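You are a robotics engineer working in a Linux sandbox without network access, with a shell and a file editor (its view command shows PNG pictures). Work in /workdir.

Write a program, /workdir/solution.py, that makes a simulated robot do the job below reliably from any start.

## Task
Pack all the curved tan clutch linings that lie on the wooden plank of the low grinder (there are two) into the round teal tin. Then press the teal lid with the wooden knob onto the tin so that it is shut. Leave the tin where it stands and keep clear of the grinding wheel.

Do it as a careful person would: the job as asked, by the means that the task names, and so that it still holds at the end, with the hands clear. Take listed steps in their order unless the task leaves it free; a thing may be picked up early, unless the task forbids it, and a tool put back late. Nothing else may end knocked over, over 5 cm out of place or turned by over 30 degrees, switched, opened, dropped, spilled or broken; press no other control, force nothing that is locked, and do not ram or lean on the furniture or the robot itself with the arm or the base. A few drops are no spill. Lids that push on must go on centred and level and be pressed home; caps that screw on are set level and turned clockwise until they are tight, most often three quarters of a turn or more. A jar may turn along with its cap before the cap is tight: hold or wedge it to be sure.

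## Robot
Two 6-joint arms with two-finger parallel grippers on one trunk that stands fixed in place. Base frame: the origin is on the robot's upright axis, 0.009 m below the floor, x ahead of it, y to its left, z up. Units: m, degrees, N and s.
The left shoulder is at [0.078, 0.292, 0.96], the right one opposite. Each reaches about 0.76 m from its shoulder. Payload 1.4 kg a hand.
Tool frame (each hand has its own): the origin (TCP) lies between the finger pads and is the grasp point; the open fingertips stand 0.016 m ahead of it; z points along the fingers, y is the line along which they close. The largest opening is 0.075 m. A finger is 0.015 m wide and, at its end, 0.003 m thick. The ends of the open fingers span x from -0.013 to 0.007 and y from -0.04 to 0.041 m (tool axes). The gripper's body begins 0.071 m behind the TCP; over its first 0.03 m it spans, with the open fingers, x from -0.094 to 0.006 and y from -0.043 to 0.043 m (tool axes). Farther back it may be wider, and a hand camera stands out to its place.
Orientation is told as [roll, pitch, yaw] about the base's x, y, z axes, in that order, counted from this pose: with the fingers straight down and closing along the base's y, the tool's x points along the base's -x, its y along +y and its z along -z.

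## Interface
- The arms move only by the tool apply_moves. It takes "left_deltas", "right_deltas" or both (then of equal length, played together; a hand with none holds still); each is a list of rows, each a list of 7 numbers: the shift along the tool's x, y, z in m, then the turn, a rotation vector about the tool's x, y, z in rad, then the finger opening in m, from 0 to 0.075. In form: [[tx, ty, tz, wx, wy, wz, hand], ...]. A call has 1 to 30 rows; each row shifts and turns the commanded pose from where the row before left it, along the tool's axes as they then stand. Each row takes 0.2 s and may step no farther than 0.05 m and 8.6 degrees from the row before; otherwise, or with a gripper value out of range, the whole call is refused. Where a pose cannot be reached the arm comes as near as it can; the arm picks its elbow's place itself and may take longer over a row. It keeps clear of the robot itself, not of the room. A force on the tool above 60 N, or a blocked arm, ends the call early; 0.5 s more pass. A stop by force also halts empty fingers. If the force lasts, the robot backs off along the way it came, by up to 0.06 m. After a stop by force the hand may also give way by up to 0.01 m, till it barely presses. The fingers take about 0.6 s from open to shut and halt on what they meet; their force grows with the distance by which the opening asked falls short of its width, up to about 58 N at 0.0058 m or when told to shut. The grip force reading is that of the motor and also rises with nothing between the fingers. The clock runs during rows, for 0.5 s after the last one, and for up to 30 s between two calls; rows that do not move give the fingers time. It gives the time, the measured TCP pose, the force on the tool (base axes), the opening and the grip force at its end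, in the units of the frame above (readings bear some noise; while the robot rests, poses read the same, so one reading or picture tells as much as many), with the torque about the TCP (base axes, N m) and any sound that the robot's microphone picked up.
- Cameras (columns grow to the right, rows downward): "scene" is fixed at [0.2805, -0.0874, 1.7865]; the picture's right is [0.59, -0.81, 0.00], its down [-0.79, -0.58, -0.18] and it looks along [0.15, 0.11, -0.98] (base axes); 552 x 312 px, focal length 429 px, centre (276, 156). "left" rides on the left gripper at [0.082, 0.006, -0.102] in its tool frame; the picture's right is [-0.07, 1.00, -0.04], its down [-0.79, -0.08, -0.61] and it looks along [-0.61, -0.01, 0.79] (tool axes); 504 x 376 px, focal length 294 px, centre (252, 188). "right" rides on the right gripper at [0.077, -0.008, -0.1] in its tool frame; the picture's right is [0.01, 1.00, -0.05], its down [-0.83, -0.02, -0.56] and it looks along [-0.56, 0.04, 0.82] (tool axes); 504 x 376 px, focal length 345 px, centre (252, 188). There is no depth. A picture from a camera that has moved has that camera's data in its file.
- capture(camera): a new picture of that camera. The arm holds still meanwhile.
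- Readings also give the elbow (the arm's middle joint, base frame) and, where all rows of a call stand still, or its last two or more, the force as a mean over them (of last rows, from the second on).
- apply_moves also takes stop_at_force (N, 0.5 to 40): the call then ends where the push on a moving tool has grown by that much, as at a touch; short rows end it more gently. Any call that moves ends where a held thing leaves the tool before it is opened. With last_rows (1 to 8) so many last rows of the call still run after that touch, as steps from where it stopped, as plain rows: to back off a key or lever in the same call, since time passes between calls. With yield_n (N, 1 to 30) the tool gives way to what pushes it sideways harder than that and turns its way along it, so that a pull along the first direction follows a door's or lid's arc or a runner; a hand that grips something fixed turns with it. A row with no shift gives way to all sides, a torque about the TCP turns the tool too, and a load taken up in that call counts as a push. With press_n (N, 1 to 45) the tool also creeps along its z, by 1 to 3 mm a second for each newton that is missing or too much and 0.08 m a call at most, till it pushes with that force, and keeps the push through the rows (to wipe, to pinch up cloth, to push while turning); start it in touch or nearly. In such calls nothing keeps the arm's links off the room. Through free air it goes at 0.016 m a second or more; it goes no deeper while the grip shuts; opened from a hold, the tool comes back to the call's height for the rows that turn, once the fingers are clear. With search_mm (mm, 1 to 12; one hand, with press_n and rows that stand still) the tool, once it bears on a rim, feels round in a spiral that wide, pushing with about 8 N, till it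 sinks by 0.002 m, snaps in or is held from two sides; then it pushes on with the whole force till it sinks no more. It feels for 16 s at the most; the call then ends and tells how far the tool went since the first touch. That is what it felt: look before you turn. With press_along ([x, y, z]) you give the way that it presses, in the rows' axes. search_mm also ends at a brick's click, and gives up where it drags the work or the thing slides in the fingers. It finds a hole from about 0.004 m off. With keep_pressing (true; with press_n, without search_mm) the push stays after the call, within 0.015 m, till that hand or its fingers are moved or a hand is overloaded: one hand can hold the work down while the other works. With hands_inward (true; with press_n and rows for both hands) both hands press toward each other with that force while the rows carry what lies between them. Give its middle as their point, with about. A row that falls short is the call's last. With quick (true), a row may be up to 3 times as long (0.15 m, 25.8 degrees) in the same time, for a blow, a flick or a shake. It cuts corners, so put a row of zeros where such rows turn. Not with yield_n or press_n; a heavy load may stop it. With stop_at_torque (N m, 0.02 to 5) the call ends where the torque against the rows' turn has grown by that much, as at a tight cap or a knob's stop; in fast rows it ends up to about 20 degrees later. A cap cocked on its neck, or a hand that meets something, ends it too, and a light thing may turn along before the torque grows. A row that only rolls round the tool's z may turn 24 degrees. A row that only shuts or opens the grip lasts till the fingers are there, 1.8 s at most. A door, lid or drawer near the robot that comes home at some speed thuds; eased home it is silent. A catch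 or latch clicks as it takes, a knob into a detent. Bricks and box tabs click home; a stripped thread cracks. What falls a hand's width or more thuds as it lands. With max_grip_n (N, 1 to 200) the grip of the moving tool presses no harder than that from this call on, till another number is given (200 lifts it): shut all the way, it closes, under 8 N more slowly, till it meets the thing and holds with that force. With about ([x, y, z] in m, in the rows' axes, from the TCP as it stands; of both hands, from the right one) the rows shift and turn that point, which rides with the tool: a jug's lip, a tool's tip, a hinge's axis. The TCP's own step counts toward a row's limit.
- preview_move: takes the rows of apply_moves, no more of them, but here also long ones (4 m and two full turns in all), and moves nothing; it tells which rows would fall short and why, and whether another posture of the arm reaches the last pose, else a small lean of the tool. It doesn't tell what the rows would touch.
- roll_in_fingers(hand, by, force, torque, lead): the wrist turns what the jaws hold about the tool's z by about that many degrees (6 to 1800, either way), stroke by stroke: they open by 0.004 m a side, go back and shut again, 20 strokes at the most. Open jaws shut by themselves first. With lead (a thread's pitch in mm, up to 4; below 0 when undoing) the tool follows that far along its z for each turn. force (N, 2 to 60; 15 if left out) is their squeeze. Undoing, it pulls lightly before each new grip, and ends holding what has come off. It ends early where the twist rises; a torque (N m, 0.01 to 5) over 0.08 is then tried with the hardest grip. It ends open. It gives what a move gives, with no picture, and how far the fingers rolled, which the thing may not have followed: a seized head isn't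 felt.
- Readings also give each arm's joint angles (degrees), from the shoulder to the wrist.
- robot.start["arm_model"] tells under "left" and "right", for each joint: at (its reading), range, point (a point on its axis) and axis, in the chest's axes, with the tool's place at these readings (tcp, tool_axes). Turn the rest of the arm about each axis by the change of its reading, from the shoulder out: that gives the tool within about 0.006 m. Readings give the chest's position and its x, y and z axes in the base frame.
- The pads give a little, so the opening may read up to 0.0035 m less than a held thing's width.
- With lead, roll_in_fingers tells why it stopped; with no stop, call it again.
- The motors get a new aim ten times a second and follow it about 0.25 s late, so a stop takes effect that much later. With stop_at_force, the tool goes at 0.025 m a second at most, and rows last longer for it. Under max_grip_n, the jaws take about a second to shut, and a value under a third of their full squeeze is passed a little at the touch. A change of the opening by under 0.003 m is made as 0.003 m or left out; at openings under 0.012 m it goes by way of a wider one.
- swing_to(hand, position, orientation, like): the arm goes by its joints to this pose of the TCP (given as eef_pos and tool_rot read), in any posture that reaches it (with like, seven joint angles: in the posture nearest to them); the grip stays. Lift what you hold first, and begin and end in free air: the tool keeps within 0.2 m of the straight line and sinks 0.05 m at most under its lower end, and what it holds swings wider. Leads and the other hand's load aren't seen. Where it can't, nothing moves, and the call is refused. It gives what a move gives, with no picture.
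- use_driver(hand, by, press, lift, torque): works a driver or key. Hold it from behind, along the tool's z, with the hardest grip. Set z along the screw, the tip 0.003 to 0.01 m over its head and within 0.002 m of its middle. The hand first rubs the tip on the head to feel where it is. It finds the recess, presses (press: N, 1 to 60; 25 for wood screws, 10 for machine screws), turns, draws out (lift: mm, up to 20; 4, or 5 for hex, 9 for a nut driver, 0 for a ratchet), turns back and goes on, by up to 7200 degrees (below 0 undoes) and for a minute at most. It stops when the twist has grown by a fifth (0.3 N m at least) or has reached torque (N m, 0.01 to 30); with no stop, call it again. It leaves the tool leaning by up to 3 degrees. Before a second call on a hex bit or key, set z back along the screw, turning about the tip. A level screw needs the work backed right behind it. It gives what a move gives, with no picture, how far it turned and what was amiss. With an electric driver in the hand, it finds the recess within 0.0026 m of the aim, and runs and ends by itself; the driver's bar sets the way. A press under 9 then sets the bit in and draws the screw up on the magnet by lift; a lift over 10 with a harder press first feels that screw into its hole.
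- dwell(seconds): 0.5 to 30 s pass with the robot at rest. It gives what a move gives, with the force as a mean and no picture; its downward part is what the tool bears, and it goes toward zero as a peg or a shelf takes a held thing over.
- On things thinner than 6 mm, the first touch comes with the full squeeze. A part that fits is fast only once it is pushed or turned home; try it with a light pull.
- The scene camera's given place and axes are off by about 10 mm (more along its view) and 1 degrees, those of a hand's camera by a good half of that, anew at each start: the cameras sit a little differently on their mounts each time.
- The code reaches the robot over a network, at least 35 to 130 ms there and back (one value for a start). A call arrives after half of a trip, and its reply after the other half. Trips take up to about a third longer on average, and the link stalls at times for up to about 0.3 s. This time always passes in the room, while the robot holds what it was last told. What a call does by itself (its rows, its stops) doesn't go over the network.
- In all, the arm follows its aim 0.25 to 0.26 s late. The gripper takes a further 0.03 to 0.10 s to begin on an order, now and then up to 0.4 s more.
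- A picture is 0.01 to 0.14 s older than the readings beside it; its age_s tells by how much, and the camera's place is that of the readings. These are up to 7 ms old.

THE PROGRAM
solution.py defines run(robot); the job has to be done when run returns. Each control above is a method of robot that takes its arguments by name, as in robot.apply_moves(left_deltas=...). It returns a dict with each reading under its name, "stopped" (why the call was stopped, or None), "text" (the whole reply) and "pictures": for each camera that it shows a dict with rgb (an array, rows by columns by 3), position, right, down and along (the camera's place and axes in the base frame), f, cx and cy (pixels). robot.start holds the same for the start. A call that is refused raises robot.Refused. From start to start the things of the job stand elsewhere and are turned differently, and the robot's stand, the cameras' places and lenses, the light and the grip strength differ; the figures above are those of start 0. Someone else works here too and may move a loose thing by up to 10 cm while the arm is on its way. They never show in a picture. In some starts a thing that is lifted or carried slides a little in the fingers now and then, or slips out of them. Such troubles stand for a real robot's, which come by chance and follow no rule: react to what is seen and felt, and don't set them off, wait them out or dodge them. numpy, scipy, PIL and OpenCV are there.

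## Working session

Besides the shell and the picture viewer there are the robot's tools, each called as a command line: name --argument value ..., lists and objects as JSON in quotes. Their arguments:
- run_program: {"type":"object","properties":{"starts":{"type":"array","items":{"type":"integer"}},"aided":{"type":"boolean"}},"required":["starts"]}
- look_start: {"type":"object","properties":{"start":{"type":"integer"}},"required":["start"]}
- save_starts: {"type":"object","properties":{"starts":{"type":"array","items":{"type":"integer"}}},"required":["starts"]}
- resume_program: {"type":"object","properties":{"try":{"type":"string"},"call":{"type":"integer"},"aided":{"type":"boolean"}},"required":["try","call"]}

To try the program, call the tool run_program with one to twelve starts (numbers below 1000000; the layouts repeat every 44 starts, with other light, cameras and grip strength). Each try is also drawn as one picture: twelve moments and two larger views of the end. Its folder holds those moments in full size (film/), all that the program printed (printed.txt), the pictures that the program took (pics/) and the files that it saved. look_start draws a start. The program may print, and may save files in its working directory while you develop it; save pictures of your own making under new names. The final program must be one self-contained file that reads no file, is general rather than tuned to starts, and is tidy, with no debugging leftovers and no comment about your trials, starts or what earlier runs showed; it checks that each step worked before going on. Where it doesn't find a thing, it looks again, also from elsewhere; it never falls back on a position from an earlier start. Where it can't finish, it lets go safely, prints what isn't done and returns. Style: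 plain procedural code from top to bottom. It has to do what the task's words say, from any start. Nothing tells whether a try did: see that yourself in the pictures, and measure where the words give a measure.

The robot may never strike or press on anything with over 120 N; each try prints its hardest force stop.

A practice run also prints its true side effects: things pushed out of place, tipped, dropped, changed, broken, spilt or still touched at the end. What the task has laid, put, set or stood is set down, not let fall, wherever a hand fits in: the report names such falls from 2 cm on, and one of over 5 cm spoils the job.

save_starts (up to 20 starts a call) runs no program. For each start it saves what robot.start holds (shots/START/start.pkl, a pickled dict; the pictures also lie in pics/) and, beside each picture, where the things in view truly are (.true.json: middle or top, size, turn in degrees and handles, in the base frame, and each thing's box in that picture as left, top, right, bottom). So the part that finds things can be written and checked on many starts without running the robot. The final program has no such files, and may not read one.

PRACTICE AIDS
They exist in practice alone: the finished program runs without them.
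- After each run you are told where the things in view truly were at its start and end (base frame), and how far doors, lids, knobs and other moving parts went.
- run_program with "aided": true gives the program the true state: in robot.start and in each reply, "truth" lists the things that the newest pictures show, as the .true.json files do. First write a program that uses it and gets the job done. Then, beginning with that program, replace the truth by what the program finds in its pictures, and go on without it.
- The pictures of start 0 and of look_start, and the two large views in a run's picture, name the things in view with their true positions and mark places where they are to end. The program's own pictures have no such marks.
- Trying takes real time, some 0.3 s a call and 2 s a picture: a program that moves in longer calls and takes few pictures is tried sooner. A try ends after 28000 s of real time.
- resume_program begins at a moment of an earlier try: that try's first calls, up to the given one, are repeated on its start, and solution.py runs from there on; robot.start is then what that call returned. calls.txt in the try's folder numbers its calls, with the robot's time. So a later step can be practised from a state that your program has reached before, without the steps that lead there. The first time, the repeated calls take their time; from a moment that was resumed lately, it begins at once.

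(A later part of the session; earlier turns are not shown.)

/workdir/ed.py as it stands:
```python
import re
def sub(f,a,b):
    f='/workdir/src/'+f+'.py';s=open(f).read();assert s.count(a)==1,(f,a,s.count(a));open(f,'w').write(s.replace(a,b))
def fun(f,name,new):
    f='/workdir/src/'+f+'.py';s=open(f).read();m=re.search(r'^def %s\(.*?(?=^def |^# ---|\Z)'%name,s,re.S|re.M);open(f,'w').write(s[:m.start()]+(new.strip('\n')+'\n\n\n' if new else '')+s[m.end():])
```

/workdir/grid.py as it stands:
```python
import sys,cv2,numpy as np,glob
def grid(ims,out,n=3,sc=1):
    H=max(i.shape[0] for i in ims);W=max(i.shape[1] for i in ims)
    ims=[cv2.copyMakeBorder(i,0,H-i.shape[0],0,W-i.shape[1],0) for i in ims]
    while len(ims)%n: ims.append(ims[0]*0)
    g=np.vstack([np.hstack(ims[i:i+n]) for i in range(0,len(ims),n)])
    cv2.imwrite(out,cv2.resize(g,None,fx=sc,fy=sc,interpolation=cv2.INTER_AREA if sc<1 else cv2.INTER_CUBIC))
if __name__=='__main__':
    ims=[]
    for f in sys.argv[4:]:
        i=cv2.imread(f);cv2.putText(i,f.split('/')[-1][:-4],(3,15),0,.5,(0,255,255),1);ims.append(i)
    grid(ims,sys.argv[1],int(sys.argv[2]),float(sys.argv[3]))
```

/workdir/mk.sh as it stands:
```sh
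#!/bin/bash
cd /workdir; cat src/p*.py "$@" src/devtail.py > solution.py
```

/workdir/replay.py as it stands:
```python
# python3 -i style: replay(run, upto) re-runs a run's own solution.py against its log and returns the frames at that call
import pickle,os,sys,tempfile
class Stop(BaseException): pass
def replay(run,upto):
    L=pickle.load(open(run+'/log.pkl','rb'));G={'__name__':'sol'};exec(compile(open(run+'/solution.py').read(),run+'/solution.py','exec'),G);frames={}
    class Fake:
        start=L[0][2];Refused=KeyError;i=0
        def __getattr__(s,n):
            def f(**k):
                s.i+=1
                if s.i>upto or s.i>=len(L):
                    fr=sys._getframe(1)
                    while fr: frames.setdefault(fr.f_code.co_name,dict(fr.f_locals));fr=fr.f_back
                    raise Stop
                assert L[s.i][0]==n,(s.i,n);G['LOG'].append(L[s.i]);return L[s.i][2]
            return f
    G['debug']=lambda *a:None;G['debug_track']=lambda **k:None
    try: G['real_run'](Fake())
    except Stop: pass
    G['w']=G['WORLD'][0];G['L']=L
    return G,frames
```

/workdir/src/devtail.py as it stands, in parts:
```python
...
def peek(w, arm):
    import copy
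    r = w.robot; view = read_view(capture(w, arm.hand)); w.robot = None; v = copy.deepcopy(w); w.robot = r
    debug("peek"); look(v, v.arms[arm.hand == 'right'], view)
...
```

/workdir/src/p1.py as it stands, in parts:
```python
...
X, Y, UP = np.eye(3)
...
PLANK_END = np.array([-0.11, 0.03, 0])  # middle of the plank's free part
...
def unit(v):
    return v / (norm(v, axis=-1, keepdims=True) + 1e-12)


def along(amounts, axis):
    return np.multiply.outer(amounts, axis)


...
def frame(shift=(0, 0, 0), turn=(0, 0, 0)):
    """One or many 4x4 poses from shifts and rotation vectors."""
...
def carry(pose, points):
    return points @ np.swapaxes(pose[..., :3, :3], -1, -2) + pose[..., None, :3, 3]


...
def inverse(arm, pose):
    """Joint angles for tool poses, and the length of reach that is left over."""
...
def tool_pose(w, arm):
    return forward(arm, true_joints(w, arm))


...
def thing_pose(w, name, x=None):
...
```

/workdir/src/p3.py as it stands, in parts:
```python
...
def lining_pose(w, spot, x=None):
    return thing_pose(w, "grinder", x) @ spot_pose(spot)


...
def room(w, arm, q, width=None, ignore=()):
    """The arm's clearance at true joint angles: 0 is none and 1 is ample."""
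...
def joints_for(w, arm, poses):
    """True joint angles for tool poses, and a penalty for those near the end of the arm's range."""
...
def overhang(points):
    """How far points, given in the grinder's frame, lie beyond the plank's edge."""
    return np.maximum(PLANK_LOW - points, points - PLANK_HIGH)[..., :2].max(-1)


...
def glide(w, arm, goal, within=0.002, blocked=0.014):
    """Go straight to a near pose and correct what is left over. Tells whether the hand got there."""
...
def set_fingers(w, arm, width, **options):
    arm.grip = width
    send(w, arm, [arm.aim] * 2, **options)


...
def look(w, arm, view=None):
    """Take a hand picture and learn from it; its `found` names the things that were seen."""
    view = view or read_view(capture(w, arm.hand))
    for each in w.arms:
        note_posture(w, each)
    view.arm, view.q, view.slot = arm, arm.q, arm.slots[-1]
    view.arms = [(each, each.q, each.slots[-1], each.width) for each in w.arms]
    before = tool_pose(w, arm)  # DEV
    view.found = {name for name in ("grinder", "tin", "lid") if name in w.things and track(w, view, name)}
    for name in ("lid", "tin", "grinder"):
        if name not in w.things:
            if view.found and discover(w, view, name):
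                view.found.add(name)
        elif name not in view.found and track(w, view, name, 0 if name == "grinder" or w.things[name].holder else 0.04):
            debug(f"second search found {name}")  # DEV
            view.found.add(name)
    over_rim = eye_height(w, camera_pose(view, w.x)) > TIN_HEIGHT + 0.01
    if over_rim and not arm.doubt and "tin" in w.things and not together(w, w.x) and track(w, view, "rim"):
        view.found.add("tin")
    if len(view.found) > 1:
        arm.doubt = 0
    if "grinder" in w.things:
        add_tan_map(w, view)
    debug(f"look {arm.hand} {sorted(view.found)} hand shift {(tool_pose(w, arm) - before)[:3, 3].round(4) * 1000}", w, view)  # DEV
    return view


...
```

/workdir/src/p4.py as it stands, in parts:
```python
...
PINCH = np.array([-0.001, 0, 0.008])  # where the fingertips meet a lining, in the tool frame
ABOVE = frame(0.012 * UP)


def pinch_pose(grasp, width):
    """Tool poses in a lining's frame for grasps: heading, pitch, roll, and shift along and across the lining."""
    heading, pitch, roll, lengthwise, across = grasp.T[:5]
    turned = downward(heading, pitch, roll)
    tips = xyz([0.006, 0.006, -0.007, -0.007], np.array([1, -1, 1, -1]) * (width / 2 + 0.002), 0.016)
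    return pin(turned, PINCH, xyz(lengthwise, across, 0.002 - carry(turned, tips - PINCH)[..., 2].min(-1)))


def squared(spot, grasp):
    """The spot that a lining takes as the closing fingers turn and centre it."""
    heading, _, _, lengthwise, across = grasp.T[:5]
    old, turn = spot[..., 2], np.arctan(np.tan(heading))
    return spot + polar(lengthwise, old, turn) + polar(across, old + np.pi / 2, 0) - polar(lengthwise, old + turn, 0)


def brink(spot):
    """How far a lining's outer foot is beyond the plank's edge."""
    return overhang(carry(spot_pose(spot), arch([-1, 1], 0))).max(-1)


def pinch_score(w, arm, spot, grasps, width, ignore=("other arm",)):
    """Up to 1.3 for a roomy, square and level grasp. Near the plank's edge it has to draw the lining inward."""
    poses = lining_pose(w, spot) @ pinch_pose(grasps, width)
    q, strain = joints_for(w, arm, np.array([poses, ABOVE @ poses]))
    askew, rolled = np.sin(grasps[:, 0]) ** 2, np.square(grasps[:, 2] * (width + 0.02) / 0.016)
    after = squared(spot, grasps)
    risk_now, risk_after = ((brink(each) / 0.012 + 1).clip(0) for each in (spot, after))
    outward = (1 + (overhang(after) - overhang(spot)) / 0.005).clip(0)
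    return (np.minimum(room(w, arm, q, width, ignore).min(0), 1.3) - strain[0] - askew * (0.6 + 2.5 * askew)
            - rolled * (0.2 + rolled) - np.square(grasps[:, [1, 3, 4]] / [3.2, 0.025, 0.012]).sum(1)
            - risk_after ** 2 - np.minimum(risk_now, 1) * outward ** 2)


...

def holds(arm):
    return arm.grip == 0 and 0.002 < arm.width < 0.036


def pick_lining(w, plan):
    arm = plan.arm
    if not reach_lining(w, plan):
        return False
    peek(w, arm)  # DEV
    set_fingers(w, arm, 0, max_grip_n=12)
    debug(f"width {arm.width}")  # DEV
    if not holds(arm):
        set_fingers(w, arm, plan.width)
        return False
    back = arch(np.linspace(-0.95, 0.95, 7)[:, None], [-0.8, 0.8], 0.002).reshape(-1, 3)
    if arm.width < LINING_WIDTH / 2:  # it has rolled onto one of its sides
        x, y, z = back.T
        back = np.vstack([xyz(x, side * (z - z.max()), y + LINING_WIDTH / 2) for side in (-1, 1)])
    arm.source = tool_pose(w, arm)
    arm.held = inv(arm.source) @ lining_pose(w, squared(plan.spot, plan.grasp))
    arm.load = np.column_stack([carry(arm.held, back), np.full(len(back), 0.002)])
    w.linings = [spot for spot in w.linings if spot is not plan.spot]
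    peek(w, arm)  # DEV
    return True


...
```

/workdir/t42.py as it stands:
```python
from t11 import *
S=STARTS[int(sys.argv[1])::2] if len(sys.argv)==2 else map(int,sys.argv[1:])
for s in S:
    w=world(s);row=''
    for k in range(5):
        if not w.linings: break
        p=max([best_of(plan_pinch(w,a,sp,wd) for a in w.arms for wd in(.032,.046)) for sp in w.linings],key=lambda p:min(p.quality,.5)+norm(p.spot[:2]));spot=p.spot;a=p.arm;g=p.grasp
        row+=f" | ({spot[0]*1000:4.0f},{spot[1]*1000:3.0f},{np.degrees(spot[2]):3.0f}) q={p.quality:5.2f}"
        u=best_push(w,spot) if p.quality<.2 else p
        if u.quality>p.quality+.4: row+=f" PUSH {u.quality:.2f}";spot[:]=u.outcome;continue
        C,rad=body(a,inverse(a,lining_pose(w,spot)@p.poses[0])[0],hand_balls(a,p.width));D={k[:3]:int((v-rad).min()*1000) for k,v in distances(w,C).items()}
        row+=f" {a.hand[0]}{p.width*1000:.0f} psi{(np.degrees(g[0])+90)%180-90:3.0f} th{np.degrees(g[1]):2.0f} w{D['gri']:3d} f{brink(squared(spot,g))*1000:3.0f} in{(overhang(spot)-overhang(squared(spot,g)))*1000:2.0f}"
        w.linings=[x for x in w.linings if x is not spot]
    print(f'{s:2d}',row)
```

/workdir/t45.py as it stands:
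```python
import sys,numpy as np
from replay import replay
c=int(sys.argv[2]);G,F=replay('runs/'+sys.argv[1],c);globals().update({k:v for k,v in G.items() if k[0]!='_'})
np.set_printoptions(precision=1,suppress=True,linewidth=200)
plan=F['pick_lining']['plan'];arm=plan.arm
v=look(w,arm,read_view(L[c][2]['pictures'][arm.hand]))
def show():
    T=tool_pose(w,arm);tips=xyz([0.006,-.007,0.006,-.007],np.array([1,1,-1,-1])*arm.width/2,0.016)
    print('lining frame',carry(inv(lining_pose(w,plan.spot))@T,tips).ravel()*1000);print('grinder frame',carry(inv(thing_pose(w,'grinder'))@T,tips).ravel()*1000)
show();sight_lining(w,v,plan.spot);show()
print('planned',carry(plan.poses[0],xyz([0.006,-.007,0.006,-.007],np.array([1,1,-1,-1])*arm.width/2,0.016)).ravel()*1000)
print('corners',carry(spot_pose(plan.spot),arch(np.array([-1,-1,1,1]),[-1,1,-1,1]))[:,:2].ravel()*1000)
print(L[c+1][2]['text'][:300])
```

run_program --starts '[5165,5390,6200,6245,6290,6335,8801,8806,8839,8817,8807,8827]'

```text
start 5165: the program ran to its end; ended at 193 s after 105 calls; force stops 0; side effects: none; picture: runs/040_start5165/film.png
truly, at the start (base frame, m): clutch lining middle [0.542, -0.133, 0.549], turned -84.0 degrees; packing tin middle [0.553, -0.027, 0.567], turned -91.0 degrees; clutch lining middle [0.481, -0.069, 0.549], turned -84.0 degrees; low grinder wheel middle [0.703, -0.306, 0.667], turned to -0.0 degrees (shut 0.0, open 360.0)
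truly, at the end (base frame, m): packing tin middle [0.558, -0.028, 0.567], turned -92.0 degrees; low grinder wheel middle [0.703, -0.306, 0.667], turned to -0.0 degrees (shut 0.0, open 360.0); low grinder switch middle [0.658, -0.346, 0.58], turned to -12.0 degrees (shut -12.0, open 12.0); lid middle [0.558, -0.028, 0.6], turned -92.0 degrees
truly, parts that move: low grinder wheel turns from 0 (shut) to 360 (open) degrees: -0 at the start, -0 to -0 on the way, -0 at the end; low grinder switch turns from -12 (shut) to 12 (open) degrees: -12 at the start, -12 to -12 on the way, -12 at the end; fan rotor turns from 0 (shut) to 360 (open) degrees: 0 at the start, 0 to 0 on the way, 0 at the end
Both linings are in the tin and its lid is pressed home.

start 5390: the program ran to its end; ended at 210 s after 121 calls; force stops 0; side effects: none; picture: runs/040_start5390/film.png
truly, at the start (base frame, m): clutch lining middle [0.552, -0.123, 0.555], turned 81.0 degrees; packing tin middle [0.536, -0.016, 0.573], turned -91.0 degrees; clutch lining middle [0.473, -0.064, 0.555], turned -76.0 degrees; low grinder wheel middle [0.687, -0.294, 0.673], turned to -0.0 degrees (shut 0.0, open 360.0); lid middle [0.646, 0.022, 0.57], turned -91.0 degrees
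truly, at the end (base frame, m): packing tin middle [0.535, -0.016, 0.573], turned -91.0 degrees; low grinder wheel middle [0.687, -0.294, 0.673], turned to -0.0 degrees (shut 0.0, open 360.0); low grinder switch middle [0.643, -0.334, 0.585], turned to -12.0 degrees (shut -12.0, open 12.0); lid middle [0.535, -0.016, 0.606], turned -93.0 degrees; fan rotor middle [0.182, -0.488, 0.533], turned to 0.0 degrees (shut 0.0, open 360.0)
truly, parts that move: low grinder wheel turns from 0 (shut) to 360 (open) degrees: -0 at the start, -0 to -0 on the way, -0 at the end; fan rotor turns from 0 (shut) to 360 (open) degrees: 0 at the start, 0 to 0 on the way, 0 at the end; low grinder switch turns from -12 (shut) to 12 (open) degrees: -12 at the start, -12 to -12 on the way, -12 at the end
Both linings are in the tin and its lid is pressed home.

start 6200: the program ran to its end; ended at 192 s after 96 calls; force stops 0; side effects: none; picture: runs/040_start6200/film.png
truly, at the start (base frame, m): clutch lining middle [0.485, -0.041, 0.562], turned -14.0 degrees; packing tin middle [0.466, 0.048, 0.58], turned -91.0 degrees; clutch lining middle [0.408, -0.013, 0.562], turned -78.0 degrees; low grinder wheel middle [0.617, -0.231, 0.68], turned to -0.0 degrees (shut 0.0, open 360.0); low grinder switch middle [0.572, -0.271, 0.593], turned to -12.0 degrees (shut -12.0, open 12.0); lid middle [0.577, 0.086, 0.577], turned -91.0 degrees
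truly, at the end (base frame, m): packing tin middle [0.467, 0.048, 0.58], turned -91.0 degrees; low grinder wheel middle [0.617, -0.231, 0.68], turned to -0.0 degrees (shut 0.0, open 360.0); low grinder switch middle [0.572, -0.271, 0.593], turned to -12.0 degrees (shut -12.0, open 12.0); lid middle [0.467, 0.048, 0.613], turned -91.0 degrees; fan rotor middle [0.111, -0.423, 0.541], turned to 0.0 degrees (shut 0.0, open 360.0)
truly, parts that move: low grinder wheel turns from 0 (shut) to 360 (open) degrees: -0 at the start, -0 to -0 on the way, -0 at the end; low grinder switch turns from -12 (shut) to 12 (open) degrees: -12 at the start, -12 to -12 on the way, -12 at the end; fan rotor turns from 0 (shut) to 360 (open) degrees: 0 at the start, 0 to 0 on the way, 0 at the end
Both linings are in the tin and its lid is pressed home.

start 6245: the program ran to its end; ended at 184 s after 100 calls; force stops 0; side effects: none; picture: runs/040_start6245/film.png
truly, at the start (base frame, m): clutch lining middle [0.552, -0.072, 0.565], turned -157.0 degrees; packing tin middle [0.544, 0.014, 0.584], turned -89.0 degrees; clutch lining middle [0.482, -0.027, 0.565], turned -69.0 degrees; low grinder wheel middle [0.703, -0.261, 0.684], turned to -0.0 degrees (shut 0.0, open 360.0); lid middle [0.653, 0.055, 0.581], turned -89.0 degrees
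truly, at the end (base frame, m): packing tin middle [0.544, 0.014, 0.584], turned -90.0 degrees; low grinder wheel middle [0.703, -0.261, 0.684], turned to -0.0 degrees (shut 0.0, open 360.0); fan rotor middle [0.203, -0.468, 0.544], turned to 0.0 degrees (shut 0.0, open 360.0); low grinder switch middle [0.659, -0.302, 0.596], turned to -12.0 degrees (shut -12.0, open 12.0); lid middle [0.544, 0.014, 0.617], turned -89.0 degrees
truly, parts that move: low grinder wheel turns from 0 (shut) to 360 (open) degrees: -0 at the start, -0 to -0 on the way, -0 at the end; fan rotor turns from 0 (shut) to 360 (open) degrees: 0 at the start, 0 to 0 on the way, 0 at the end; low grinder switch turns from -12 (shut) to 12 (open) degrees: -12 at the start, -12 to -12 on the way, -12 at the end
Both linings are in the tin and its lid is pressed home.

start 6290: the program ran to its end; ended at 200 s after 106 calls; force stops 0; side effects: none; picture: runs/040_start6290/film.png
truly, at the start (base frame, m): clutch lining middle [0.543, -0.092, 0.557], turned -47.0 degrees; packing tin middle [0.549, 0.003, 0.576], turned -91.0 degrees; clutch lining middle [0.486, -0.036, 0.557], turned -71.0 degrees; low grinder wheel middle [0.702, -0.274, 0.676], turned to -0.0 degrees (shut 0.0, open 360.0); low grinder switch middle [0.657, -0.315, 0.588], turned to -12.0 degrees (shut -12.0, open 12.0); lid middle [0.659, 0.042, 0.573], turned -91.0 degrees; fan rotor middle [0.197, -0.47, 0.536], turned to 0.0 degrees (shut 0.0, open 360.0)
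truly, at the end (base frame, m): packing tin middle [0.547, 0.005, 0.576], turned -91.0 degrees; fan rotor middle [0.197, -0.47, 0.536], turned to 0.0 degrees (shut 0.0, open 360.0); low grinder wheel middle [0.702, -0.274, 0.676], turned to -0.0 degrees (shut 0.0, open 360.0); low grinder switch middle [0.657, -0.315, 0.588], turned to -12.0 degrees (shut -12.0, open 12.0); lid middle [0.547, 0.005, 0.609], turned -92.0 degrees
truly, parts that move: low grinder wheel turns from 0 (shut) to 360 (open) degrees: -0 at the start, -0 to -0 on the way, -0 at the end; low grinder switch turns from -12 (shut) to 12 (open) degrees: -12 at the start, -12 to -12 on the way, -12 at the end; fan rotor turns from 0 (shut) to 360 (open) degrees: 0 at the start, 0 to 0 on the way, 0 at the end
Both linings are in the tin and its lid is pressed home.

start 6335: the program ran to its end; ended at 222 s after 113 calls; force stops 0; side effects: none; picture: runs/040_start6335/film.png
truly, at the start (base frame, m): clutch lining middle [0.496, -0.075, 0.556], turned -40.0 degrees; packing tin middle [0.493, 0.036, 0.575], turned -93.0 degrees; clutch lining middle [0.428, -0.011, 0.556], turned -76.0 degrees; low grinder wheel middle [0.633, -0.248, 0.675], turned to -0.0 degrees (shut 0.0, open 360.0); low grinder switch middle [0.587, -0.286, 0.587], turned to -12.0 degrees (shut -12.0, open 12.0); lid middle [0.605, 0.07, 0.572], turned -93.0 degrees
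truly, at the end (base frame, m): packing tin middle [0.493, 0.037, 0.575], turned -93.0 degrees; low grinder wheel middle [0.633, -0.248, 0.675], turned to -0.0 degrees (shut 0.0, open 360.0); low grinder switch middle [0.587, -0.286, 0.587], turned to -12.0 degrees (shut -12.0, open 12.0); lid middle [0.493, 0.037, 0.608], turned -93.0 degrees; fan rotor middle [0.121, -0.422, 0.535], turned to 0.0 degrees (shut 0.0, open 360.0)
truly, parts that move: low grinder wheel turns from 0 (shut) to 360 (open) degrees: -0 at the start, -0 to -0 on the way, -0 at the end; low grinder switch turns from -12 (shut) to 12 (open) degrees: -12 at the start, -12 to -12 on the way, -12 at the end; fan rotor turns from 0 (shut) to 360 (open) degrees: 0 at the start, 0 to 0 on the way, 0 at the end
Both linings are in the tin and its lid is pressed home.

start 8801: the program ran to its end; ended at 240 s after 122 calls; force stops 0; side effects: none; picture: runs/040_start8801/film.png
truly, at the start (base frame, m): clutch lining middle [0.512, -0.124, 0.565], turned -15.0 degrees; packing tin middle [0.516, -0.014, 0.583], turned -94.0 degrees; clutch lining middle [0.449, -0.065, 0.565], turned -82.0 degrees; low grinder wheel middle [0.653, -0.3, 0.683], turned to -0.0 degrees (shut 0.0, open 360.0); low grinder switch middle [0.607, -0.338, 0.595], turned to -12.0 degrees (shut -12.0, open 12.0); lid middle [0.628, 0.018, 0.58], turned -94.0 degrees
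truly, at the end (base frame, m): packing tin middle [0.516, -0.011, 0.583], turned -94.0 degrees; low grinder wheel middle [0.653, -0.3, 0.683], turned to -0.0 degrees (shut 0.0, open 360.0); low grinder switch middle [0.607, -0.338, 0.595], turned to -12.0 degrees (shut -12.0, open 12.0); lid middle [0.516, -0.011, 0.616], turned -95.0 degrees; fan rotor middle [0.139, -0.469, 0.543], turned to 0.0 degrees (shut 0.0, open 360.0)
truly, parts that move: low grinder wheel turns from 0 (shut) to 360 (open) degrees: -0 at the start, -0 to -0 on the way, -0 at the end; low grinder switch turns from -12 (shut) to 12 (open) degrees: -12 at the start, -12 to -12 on the way, -12 at the end; fan rotor turns from 0 (shut) to 360 (open) degrees: 0 at the start, 0 to 0 on the way, 0 at the end
Both linings are in the tin and its lid is pressed home.

start 8806: the program ran to its end; ended at 208 s after 78 calls; force stops 0; side effects: plank lining on the floor; picture: runs/040_start8806/film.png
truly, at the start (base frame, m): clutch lining middle [0.571, -0.055, 0.559], turned 28.0 degrees; packing tin middle [0.54, 0.037, 0.577], turned -83.0 degrees; clutch lining middle [0.48, -0.023, 0.559], turned -74.0 degrees; lid middle [0.645, 0.089, 0.574], turned -83.0 degrees; low grinder wheel middle [0.728, -0.219, 0.677], turned to -0.0 degrees (shut 0.0, open 360.0)
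truly, at the end (base frame, m): clutch lining middle [0.552, 0.041, 0.563], turned 33.0 degrees; packing tin middle [0.541, 0.037, 0.577], turned -83.0 degrees; clutch lining middle [0.55, 0.103, 0.009], turned -86.0 degrees; fan rotor middle [0.253, -0.479, 0.538], turned to 0.0 degrees (shut 0.0, open 360.0)
truly, parts that move: low grinder wheel turns from 0 (shut) to 360 (open) degrees: -0 at the start, -0 to -0 on the way, -0 at the end; fan rotor turns from 0 (shut) to 360 (open) degrees: 0 at the start, 0 to 0 on the way, 0 at the end; low grinder switch turns from -12 (shut) to 12 (open) degrees: -12 at the start, -12 to -12 on the way, -12 at the end
Not done: a lining was not found. 1 of 2 linings are packed and the tin is not shut.

start 8839: the program ran to its end; ended at 201 s after 114 calls; force stops 0; side effects: none; picture: runs/040_start8839/film.png
truly, at the start (base frame, m): clutch lining middle [0.48, -0.143, 0.564], turned 97.0 degrees; packing tin middle [0.483, -0.037, 0.582], turned -91.0 degrees; clutch lining middle [0.419, -0.096, 0.564], turned -82.0 degrees; low grinder wheel middle [0.634, -0.316, 0.682], turned to -0.0 degrees (shut 0.0, open 360.0); low grinder switch middle [0.589, -0.356, 0.594], turned to -12.0 degrees (shut -12.0, open 12.0); lid middle [0.593, 0.001, 0.579], turned -91.0 degrees
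truly, at the end (base frame, m): packing tin middle [0.483, -0.037, 0.582], turned -91.0 degrees; low grinder wheel middle [0.634, -0.316, 0.682], turned to -0.0 degrees (shut 0.0, open 360.0); low grinder switch middle [0.589, -0.356, 0.594], turned to -12.0 degrees (shut -12.0, open 12.0); lid middle [0.483, -0.037, 0.615], turned -90.0 degrees
truly, parts that move: low grinder wheel turns from 0 (shut) to 360 (open) degrees: -0 at the start, -0 to -0 on the way, -0 at the end; low grinder switch turns from -12 (shut) to 12 (open) degrees: -12 at the start, -12 to -12 on the way, -12 at the end; fan rotor turns from 0 (shut) to 360 (open) degrees: 0 at the start, 0 to 0 on the way, 0 at the end
Both linings are in the tin and its lid is pressed home.

start 8817: the program ran to its end; ended at 215 s after 122 calls; force stops 0; side effects: none; picture: runs/040_start8817/film.png
truly, at the start (base frame, m): clutch lining middle [0.542, -0.133, 0.549], turned -84.0 degrees; packing tin middle [0.553, -0.027, 0.567], turned -91.0 degrees; clutch lining middle [0.481, -0.069, 0.549], turned -84.0 degrees; low grinder wheel middle [0.703, -0.306, 0.667], turned to -0.0 degrees (shut 0.0, open 360.0); lid middle [0.664, 0.011, 0.564], turned -91.0 degrees
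truly, at the end (base frame, m): packing tin middle [0.554, -0.026, 0.567], turned -91.0 degrees; low grinder wheel middle [0.703, -0.306, 0.667], turned to -0.0 degrees (shut 0.0, open 360.0); low grinder switch middle [0.658, -0.346, 0.58], turned to -12.0 degrees (shut -12.0, open 12.0); lid middle [0.554, -0.026, 0.6], turned -93.0 degrees; fan rotor middle [0.197, -0.497, 0.528], turned to 0.0 degrees (shut 0.0, open 360.0)
truly, parts that move: low grinder wheel turns from 0 (shut) to 360 (open) degrees: -0 at the start, -0 to -0 on the way, -0 at the end; fan rotor turns from 0 (shut) to 360 (open) degrees: 0 at the start, 0 to 0 on the way, 0 at the end; low grinder switch turns from -12 (shut) to 12 (open) degrees: -12 at the start, -12 to -12 on the way, -12 at the end
Both linings are in the tin and its lid is pressed home.

start 8807: the program ran to its end; ended at 190 s after 107 calls; force stops 0; side effects: none; picture: runs/040_start8807/film.png
truly, at the start (base frame, m): clutch lining middle [0.505, -0.12, 0.555], turned -151.0 degrees; packing tin middle [0.526, -0.03, 0.573], turned -94.0 degrees; clutch lining middle [0.449, -0.061, 0.555], turned -85.0 degrees; low grinder wheel middle [0.662, -0.317, 0.673], turned to -0.0 degrees (shut 0.0, open 360.0); lid middle [0.639, 0.002, 0.57], turned -94.0 degrees
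truly, at the end (base frame, m): packing tin middle [0.525, -0.028, 0.573], turned -95.0 degrees; low grinder wheel middle [0.662, -0.317, 0.673], turned to -0.0 degrees (shut 0.0, open 360.0); low grinder switch middle [0.615, -0.354, 0.585], turned to -12.0 degrees (shut -12.0, open 12.0); lid middle [0.525, -0.028, 0.606], turned -95.0 degrees; fan rotor middle [0.146, -0.481, 0.533], turned to 0.0 degrees (shut 0.0, open 360.0)
truly, parts that move: low grinder wheel turns from 0 (shut) to 360 (open) degrees: -0 at the start, -0 to -0 on the way, -0 at the end; fan rotor turns from 0 (shut) to 360 (open) degrees: 0 at the start, 0 to 0 on the way, 0 at the end; low grinder switch turns from -12 (shut) to 12 (open) degrees: -12 at the start, -12 to -12 on the way, -12 at the end
Both linings are in the tin and its lid is pressed home.

start 8827: the program ran to its end; ended at 190 s after 97 calls; force stops 0; side effects: none; picture: runs/040_start8827/film.png
truly, at the start (base frame, m): clutch lining middle [0.53, -0.033, 0.561], turned -121.0 degrees; packing tin middle [0.488, 0.039, 0.579], turned -84.0 degrees; clutch lining middle [0.436, -0.02, 0.561], turned -65.0 degrees; low grinder wheel middle [0.672, -0.219, 0.68], turned to -0.0 degrees (shut 0.0, open 360.0); low grinder switch middle [0.633, -0.264, 0.592], turned to -12.0 degrees (shut -12.0, open 12.0); lid middle [0.593, 0.091, 0.576], turned -84.0 degrees
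truly, at the end (base frame, m): packing tin middle [0.488, 0.039, 0.579], turned -84.0 degrees; lid middle [0.488, 0.039, 0.612], turned -84.0 degrees; low grinder wheel middle [0.672, -0.219, 0.68], turned to -0.0 degrees (shut 0.0, open 360.0); fan rotor middle [0.194, -0.473, 0.54], turned to 0.0 degrees (shut 0.0, open 360.0); low grinder switch middle [0.633, -0.264, 0.592], turned to -12.0 degrees (shut -12.0, open 12.0)
truly, parts that move: low grinder wheel turns from 0 (shut) to 360 (open) degrees: -0 at the start, -0 to -0 on the way, -0 at the end; low grinder switch turns from -12 (shut) to 12 (open) degrees: -12 at the start, -12 to -12 on the way, -12 at the end; fan rotor turns from 0 (shut) to 360 (open) degrees: 0 at the start, 0 to 0 on the way, 0 at the end
Both linings are in the tin and its lid is pressed home.
```

```bash
cd /workdir && sed -n 1,48p runs/040_start8806/dbg.txt | sed "s/hand shift//; s/'//g; s/  */ /g; s/grinder/gr/g" | cut -c1-150; ls runs/040_start8806/*.jpg | head -14 | tr '\n' ' '
```

```text
[0 t=0] route 1 1 enough 2.0 got 4.0 ends 4.0 8.4
[2 t=2] route 1 1 enough 2.0 got 7.4 ends 7.4 8.4
[5 t=5] route 1 1 enough 2.0 got 5.7 ends 8.3 5.7
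[7 t=8] discover tin 0.64
[7 t=8] discover gr 0.45
[7 t=8] look left [gr, lid, tin] [ -4.8 9.9 -10.6] lid:1.00/66/0.10 tin:0.70/64/0.17 gr:1.00/21/0.19
[7 t=8] route 1 1 enough 2.0 got 5.5 ends 9.1 5.5
[9 t=11] look left [gr, lid, tin] [ 0.3 2.8 -1.8] gr:1.00/31/0.19 tin:0.73/64/0.19 lid:1.00/56/0.18 rim:0.96/40/0.38
[9 t=11] route 1 1 enough 2.0 got 5.6 ends 5.6 9.8
[10 t=14] route 1 1 enough 2.0 got 4.7 ends 9.8 4.7
[12 t=18] look right [lid, tin] [ 2.2 7.2 -1.2] tin:0.51/64/0.22 lid:1.00/33/0.19
[12 t=18] route 1 1 enough 2.0 got 5.4 ends 8.1 5.4
[14 t=25] look right [gr, lid, tin] [0.5 3.4 1.2] gr:0.88/26/0.19 tin:0.69/64/0.20 lid:1.00/54/0.17 rim:0.85/40/0.36
[14 t=25] lining [-0.1294 -0.0757 2.7339] 0.79
[14 t=25] lining [-0.0478 -0.0229 1.3785] 0.60
[14 t=25] pinch [-0.1294 -0.0757 2.7339] left 0.046 [-2.7044 1.067 0.1139 0.0079 -0.0001] 0.56
[14 t=25] route 1 1 enough 2.0 got 5.4 ends 5.4 9.8
[16 t=36] route 1 1 enough 2.0 got 2.9 ends 9.8 6.0
[18 t=41] look left [gr] [ 3.7 -0.7 2. ] gr:0.87/19/0.21
[18 t=41] route 1 1 enough 2.0 got 3.7 ends 5.7 3.7
[20 t=42] look left [gr, tin] [-1.6 -0.9 0.3] gr:1.00/17/0.16 tin:0.57/21/0.37
[20 t=42] route 1 5 enough 2.0 got 3.3 ends 4.0 1.3
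[22 t=45] look left [tin] [ 3.5 -2.1 4.8] tin:0.56/18/0.29
[22 t=45] close look 0.34 of 0.38 off 1.8 odd 0.7
[22 t=45] glide [ -3.3 4.1 -12.1] 0.9
[23 t=46] glide [0.8 0.1 0.8] 0.1
[24 t=46] peek
[24 t=46] look left [] [0. 0. 0.]
[25 t=50] HEARD thud
[25 t=50] width 0.0
[26 t=51] route 7 1 enough 2.0 got 3.4 ends 1.1 9.8
[28 t=63] route 1 1 enough 2.0 got 6.4 ends 9.6 7.0
[30 t=68] look right [lid, tin] [-0.9 -0.3 1.4] tin:0.59/64/0.21 lid:0.91/35/0.20 rim:1.00/33/0.19
[30 t=68] route 1 1 enough 2.0 got 4.9 ends 7.2 4.9
[33 t=76] look right [gr, lid, tin] [-0.3 -0.4 -1.1] gr:0.94/25/0.18 tin:0.67/64/0.16 lid:1.00/55/0.18 rim:0.81/40/0.30
[33 t=76] lining [-0.0476 -0.0223 1.3792] 0.65
[33 t=76] lining [-0.0546 0.1229 1.5858] 0.31
[33 t=76] route 1 1 enough 2.0 got 5.0 ends 5.0 9.8
[34 t=83] route 1 1 enough 2.0 got 9.8 ends 9.8 10.2
[36 t=86] look left [gr, lid, tin] [-0.6 0.3 -2.1] gr:0.89/14/0.19 tin:0.75/64/0.14 lid:1.00/66/0.19 rim:0.89/40/0.20
[36 t=86] lining [-0.0475 -0.0223 1.3862] 0.65
[36 t=86] lining [ 0.074 -0.0846 0.0926] 0.32
[36 t=86] route 1 1 enough 2.0 got 9.8 ends 10.2 9.8
[37 t=92] route 1 1 enough 2.0 got 5.8 ends 9.8 5.8
[39 t=95] look right [gr, lid, tin] [0.7 1.1 0.3] gr:0.72/40/0.18 tin:0.68/64/0.18 lid:0.79/40/0.03 rim:0.90/40/0.40
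[39 t=95] lining [-0.0472 -0.0227 1.3712] 0.69
[39 t=95] lining [ 0.0769 -0.082 -0.1387] 0.31
[39 t=95] route 1 1 enough 2.0 got 5.8 ends 5.8 9.8
runs/040_start8806/v007_left.jpg runs/040_start8806/v009_left.jpg runs/040_start8806/v012_right.jpg runs/040_start8806/v014_right.jpg runs/040_start8806/v018_left.jpg runs/040_start8806/v020_left.jpg runs/040_start8806/v022_left.jpg runs/040_start8806/v024_left.jpg runs/040_start8806/v030_right.jpg runs/040_start8806/v033_right.jpg runs/040_start8806/v036_left.jpg runs/040_start8806/v039_right.jpg runs/040_start8806/v042_left.jpg runs/040_start8806/v046_right.jpg 
```

```bash
cd /workdir && export OMP_NUM_THREADS=1; R=runs/040_start8806; python3 grid.py g.png 2 1.2 $R/v012_right.jpg $R/v020_left.jpg $R/v022_left.jpg $R/v024_left.jpg; python3 t45.py 040_start8806 24 | head -6
```

```text
lining frame [ 14.9 -22.6   6.7   8.7 -24.1  18.   -4.5  18.8   1.5 -10.7  17.4  12.8]
grinder frame [-134.1  -49.     6.7 -127.8  -50.2   18.  -132.8  -94.7    1.5 -126.5  -95.8   12.8]
lining frame [ 14.9 -22.6   6.7   8.7 -24.1  18.   -4.5  18.8   1.5 -10.7  17.4  12.8]
grinder frame [-134.1  -49.     6.7 -127.8  -50.2   18.  -132.8  -94.7    1.5 -126.5  -95.8   12.8]
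planned [ 14.8 -23.4   7.5   8.5 -24.9  18.8  -4.6  18.    2.2 -10.8  16.5  13.5]
corners [ -97.   -78.8 -104.9  -97.1 -153.8  -54.2 -161.7  -72.6]
```

View /workdir/g.png

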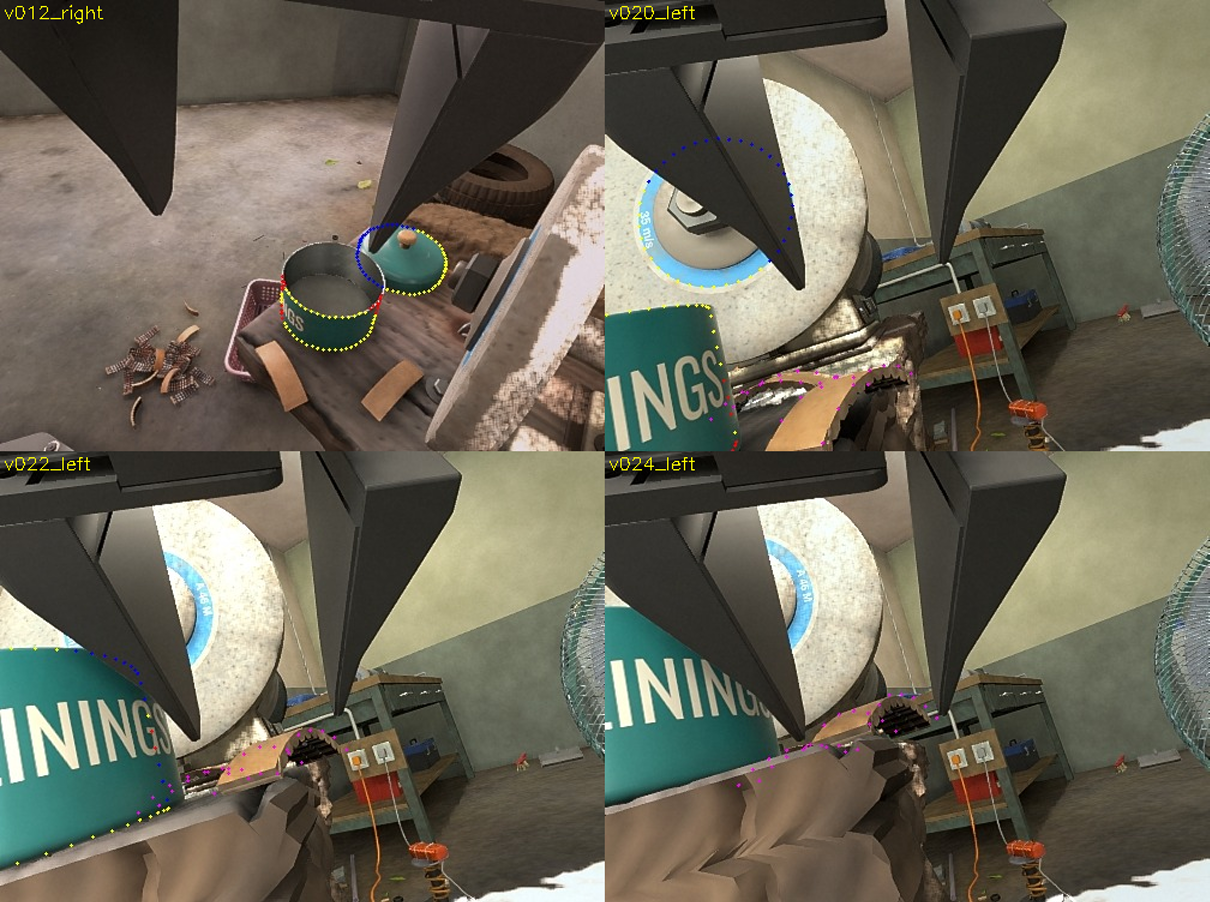

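```bash
cd /workdir && export OMP_NUM_THREADS=1 && cat > e4.py <<'EOF'
from ed import *
fun('p4','pinch_score','''
def pinch_score(w, arm, spot, grasps, width, ignore=("other arm",)):
    """Up to 1.3 for a roomy, square and level grasp. Near the plank's edge it must be steep and must not swing the lining out."""
    poses = lining_pose(w, spot) @ pinch_pose(grasps, width)
    q, strain = joints_for(w, arm, np.array([poses, ABOVE @ poses]))
    askew, rolled = np.sin(grasps[:, 0]) ** 2, np.square(grasps[:, 2] * (width + 0.02) / 0.016)
    risk_now, risk_after = ((1 + brink(each) / BRINK).clip(0) for each in (spot, squared(spot, grasps)))
    return (np.minimum(room(w, arm, q, width, ignore).min(0), 1.3) - strain[0] - askew * (0.6 + 2.5 * askew)
            - rolled * (0.2 + rolled) - np.square(grasps[:, [1, 3, 4]] / [3.2, 0.025, 0.01]).sum(1)
            - risk_after ** 2 - 0.4 * np.minimum(risk_now, 1) * grasps[:, 1] ** 2)
''')
sub('p4','ABOVE = frame(0.012 * UP)\n',"ABOVE = frame(0.012 * UP)\nBRINK = 0.012  # a lining with a foot this near the plank's edge may tip over it\n")
sub('p4','''def holds(arm):''','''def draw_in(w, arm):
    """Move the open fingers a little towards the plank's middle, so that the outer one meets the lining first."""
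    here = tool_pose(w, arm)
    across = unit(here[:3, 1] * [1, 1, 0])
    inward = across * np.sign(across @ (carry(thing_pose(w, "grinder"), PLANK_END)[0] - here[:3, 3]))
    for pose in frame(along([0.006, 0.004, 0.002], inward)) @ here:
        if room(w, arm, inverse(arm, pose)[0], ignore=["lining", "tin", "plank"]) > 0.6:
            glide(w, arm, pose, 0.0015)
            break


def holds(arm):''')
sub('p4','''    peek(w, arm)  # DEV
    set_fingers(w, arm, 0, max_grip_n=12)
''','''    after = squared(plan.spot, plan.grasp)
    arm.held = inv(tool_pose(w, arm)) @ lining_pose(w, after)
    if max(brink(plan.spot), brink(after)) > -BRINK:
        draw_in(w, arm)
    peek(w, arm)  # DEV
    set_fingers(w, arm, 0, max_grip_n=12)
''')
sub('p4','''    arm.held = inv(arm.source) @ lining_pose(w, squared(plan.spot, plan.grasp))
''','')
EOF
python3 e4.py; (python3 t42.py 1 4 6 7 9 > o0.txt & python3 t42.py 17 23 36 39 10 > o1.txt; wait; sort -n o0.txt o1.txt | sed 's/  */ /g'); ./mk.sh
```

```text
 1 | (-124,-73,-19) q= 0.97 r46 psi 14 th 8 w 19 f-11 in-3 | ( -42,-45, 48) q= 1.12 r46 psi -8 th69 w 19 f-25 in-0
 4 | (-143,-74,-21) q= 1.02 r46 psi 16 th-4 w 21 f-10 in-3 | ( -44,-60,-10) q= 0.48 r46 psi 31 th55 w 16 f-18 in-1
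 6 | (-128,-75,-22) q= 0.89 r46 psi 17 th 5 w 21 f-10 in-2 | ( -46,-23, 80) q= 0.74 r32 psi -6 th67 w 15 f-37 in 0
 7 | (-145,-73,-22) q= 0.97 r46 psi 14 th-7 w 21 f-10 in-3 | ( -67,-51,-88) q= 0.95 r46 psi-11 th55 w 16 f -9 in-0
 9 | (-121,-71,-18) q= 0.70 r46 psi -4 th30 w 18 f -8 in 1 | ( -45,-24,-30) q=-1.36 PUSH 0.14 | ( -69,-57,-30) q= 0.42 r32 psi -9 th21 w 15 f-13 in-1
10 | (-119,-69,-10) q= 0.95 r46 psi-15 th29 w 19 f -9 in 1 | ( -42,-53,-25) q=-0.13 r32 psi 25 th48 w 11 f-38 in 1
17 | (-137,-74,-24) q= 0.95 r46 psi 18 th-2 w 19 f-10 in-3 | ( -51,-53,-24) q= 0.03 r32 psi 21 th46 w 13 f-35 in-0
23 | (-122,-72,-21) q= 0.88 r46 psi 15 th 9 w 18 f-11 in-3 | ( -50,-25, 15) q=-0.01 PUSH 0.83 | ( -51,-40, 15) q= 0.50 r46 psi 25 th67 w 16 f-30 in-0
36 | (-128,-72,-17) q= 0.90 r32 psi 4 th 2 w 18 f-11 in-1 | ( -58, -3, 62) q= 0.40 r32 psi 5 th70 w 14 f-59 in 0
39 | (-118,-75,-22) q= 0.99 r46 psi 17 th 9 w 18 f-10 in-2 | ( -47,-47,-23) q= 0.07 PUSH 0.66 | ( -62,-62,-23) q= 0.61 r32 psi 14 th44 w 14 f-22 in-2
```

```bash
cd /workdir && export OMP_NUM_THREADS=1 && cat > e5.py <<'EOF'
from ed import *
fun('p4','pinch_score','''
def pinch_score(w, arm, spot, grasps, width, ignore=("other arm",)):
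    """Up to 1.3 for a roomy, square and level grasp. Near the plank's edge it must be steep and not move the lining outward."""
    poses = lining_pose(w, spot) @ pinch_pose(grasps, width)
    q, strain = joints_for(w, arm, np.array([poses, ABOVE @ poses]))
    askew, rolled = np.sin(grasps[:, 0]) ** 2, np.square(grasps[:, 2] * (width + 0.02) / 0.016)
    after = squared(spot, grasps)
    risk_now, risk_after = ((1 + brink(each) / BRINK).clip(0) for each in (spot, after))
    outward = (0.3 + (overhang(after) - overhang(spot)) / 0.004).clip(0)
    return (np.minimum(room(w, arm, q, width, ignore).min(0), 1.3) - strain[0] - askew * (0.6 + 2.5 * askew)
            - rolled * (0.2 + rolled) - np.square(grasps[:, [1, 3, 4]] / [3.2, 0.025, 0.01]).sum(1)
            - risk_after ** 2 - np.minimum(risk_now, 1) * (outward ** 2 + 0.4 * grasps[:, 1] ** 2))
''')
EOF
python3 e5.py; sed -i "s/ w{D\['gri'\]:3d}/ w{D['gri']:3d} t{D['tin']:3d}/" t42.py; (python3 t42.py 1 4 6 7 9 > o0.txt & python3 t42.py 17 23 36 39 10 > o1.txt; wait; sort -n o0.txt o1.txt | sed 's/  */ /g' | cut -d'|' -f1,2); ./mk.sh
```

```text
 1 | (-124,-73,-19) q= 0.82 r32 psi 7 th 4 w 18 t 7 f-10 in-0 
 4 | (-143,-74,-21) q= 0.84 l46 psi 19 th37 w 69 t 8 f-15 in 0 
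 6 | (-128,-75,-22) q= 0.69 r46 psi 11 th 4 w 17 t 6 f -9 in 0 
 7 | (-145,-73,-22) q= 0.83 r46 psi 3 th39 w 18 t 8 f -7 in 0 
 9 | (-121,-71,-18) q= 0.69 r46 psi -5 th30 w 19 t 8 f -8 in 1 
10 | (-119,-69,-10) q= 0.95 r46 psi-15 th29 w 19 t 8 f -9 in 1 
17 | (-137,-74,-24) q= 0.73 r46 psi 10 th-3 w 16 t 5 f -9 in 0 
23 | (-122,-72,-21) q= 0.89 r46 psi -1 th30 w 17 t 8 f -7 in 1 
36 | (-128,-72,-17) q= 0.85 r32 psi 4 th 1 w 17 t 7 f-11 in-0 
39 | (-118,-75,-22) q= 0.84 r46 psi 15 th 8 w 17 t 6 f-11 in 0 
```

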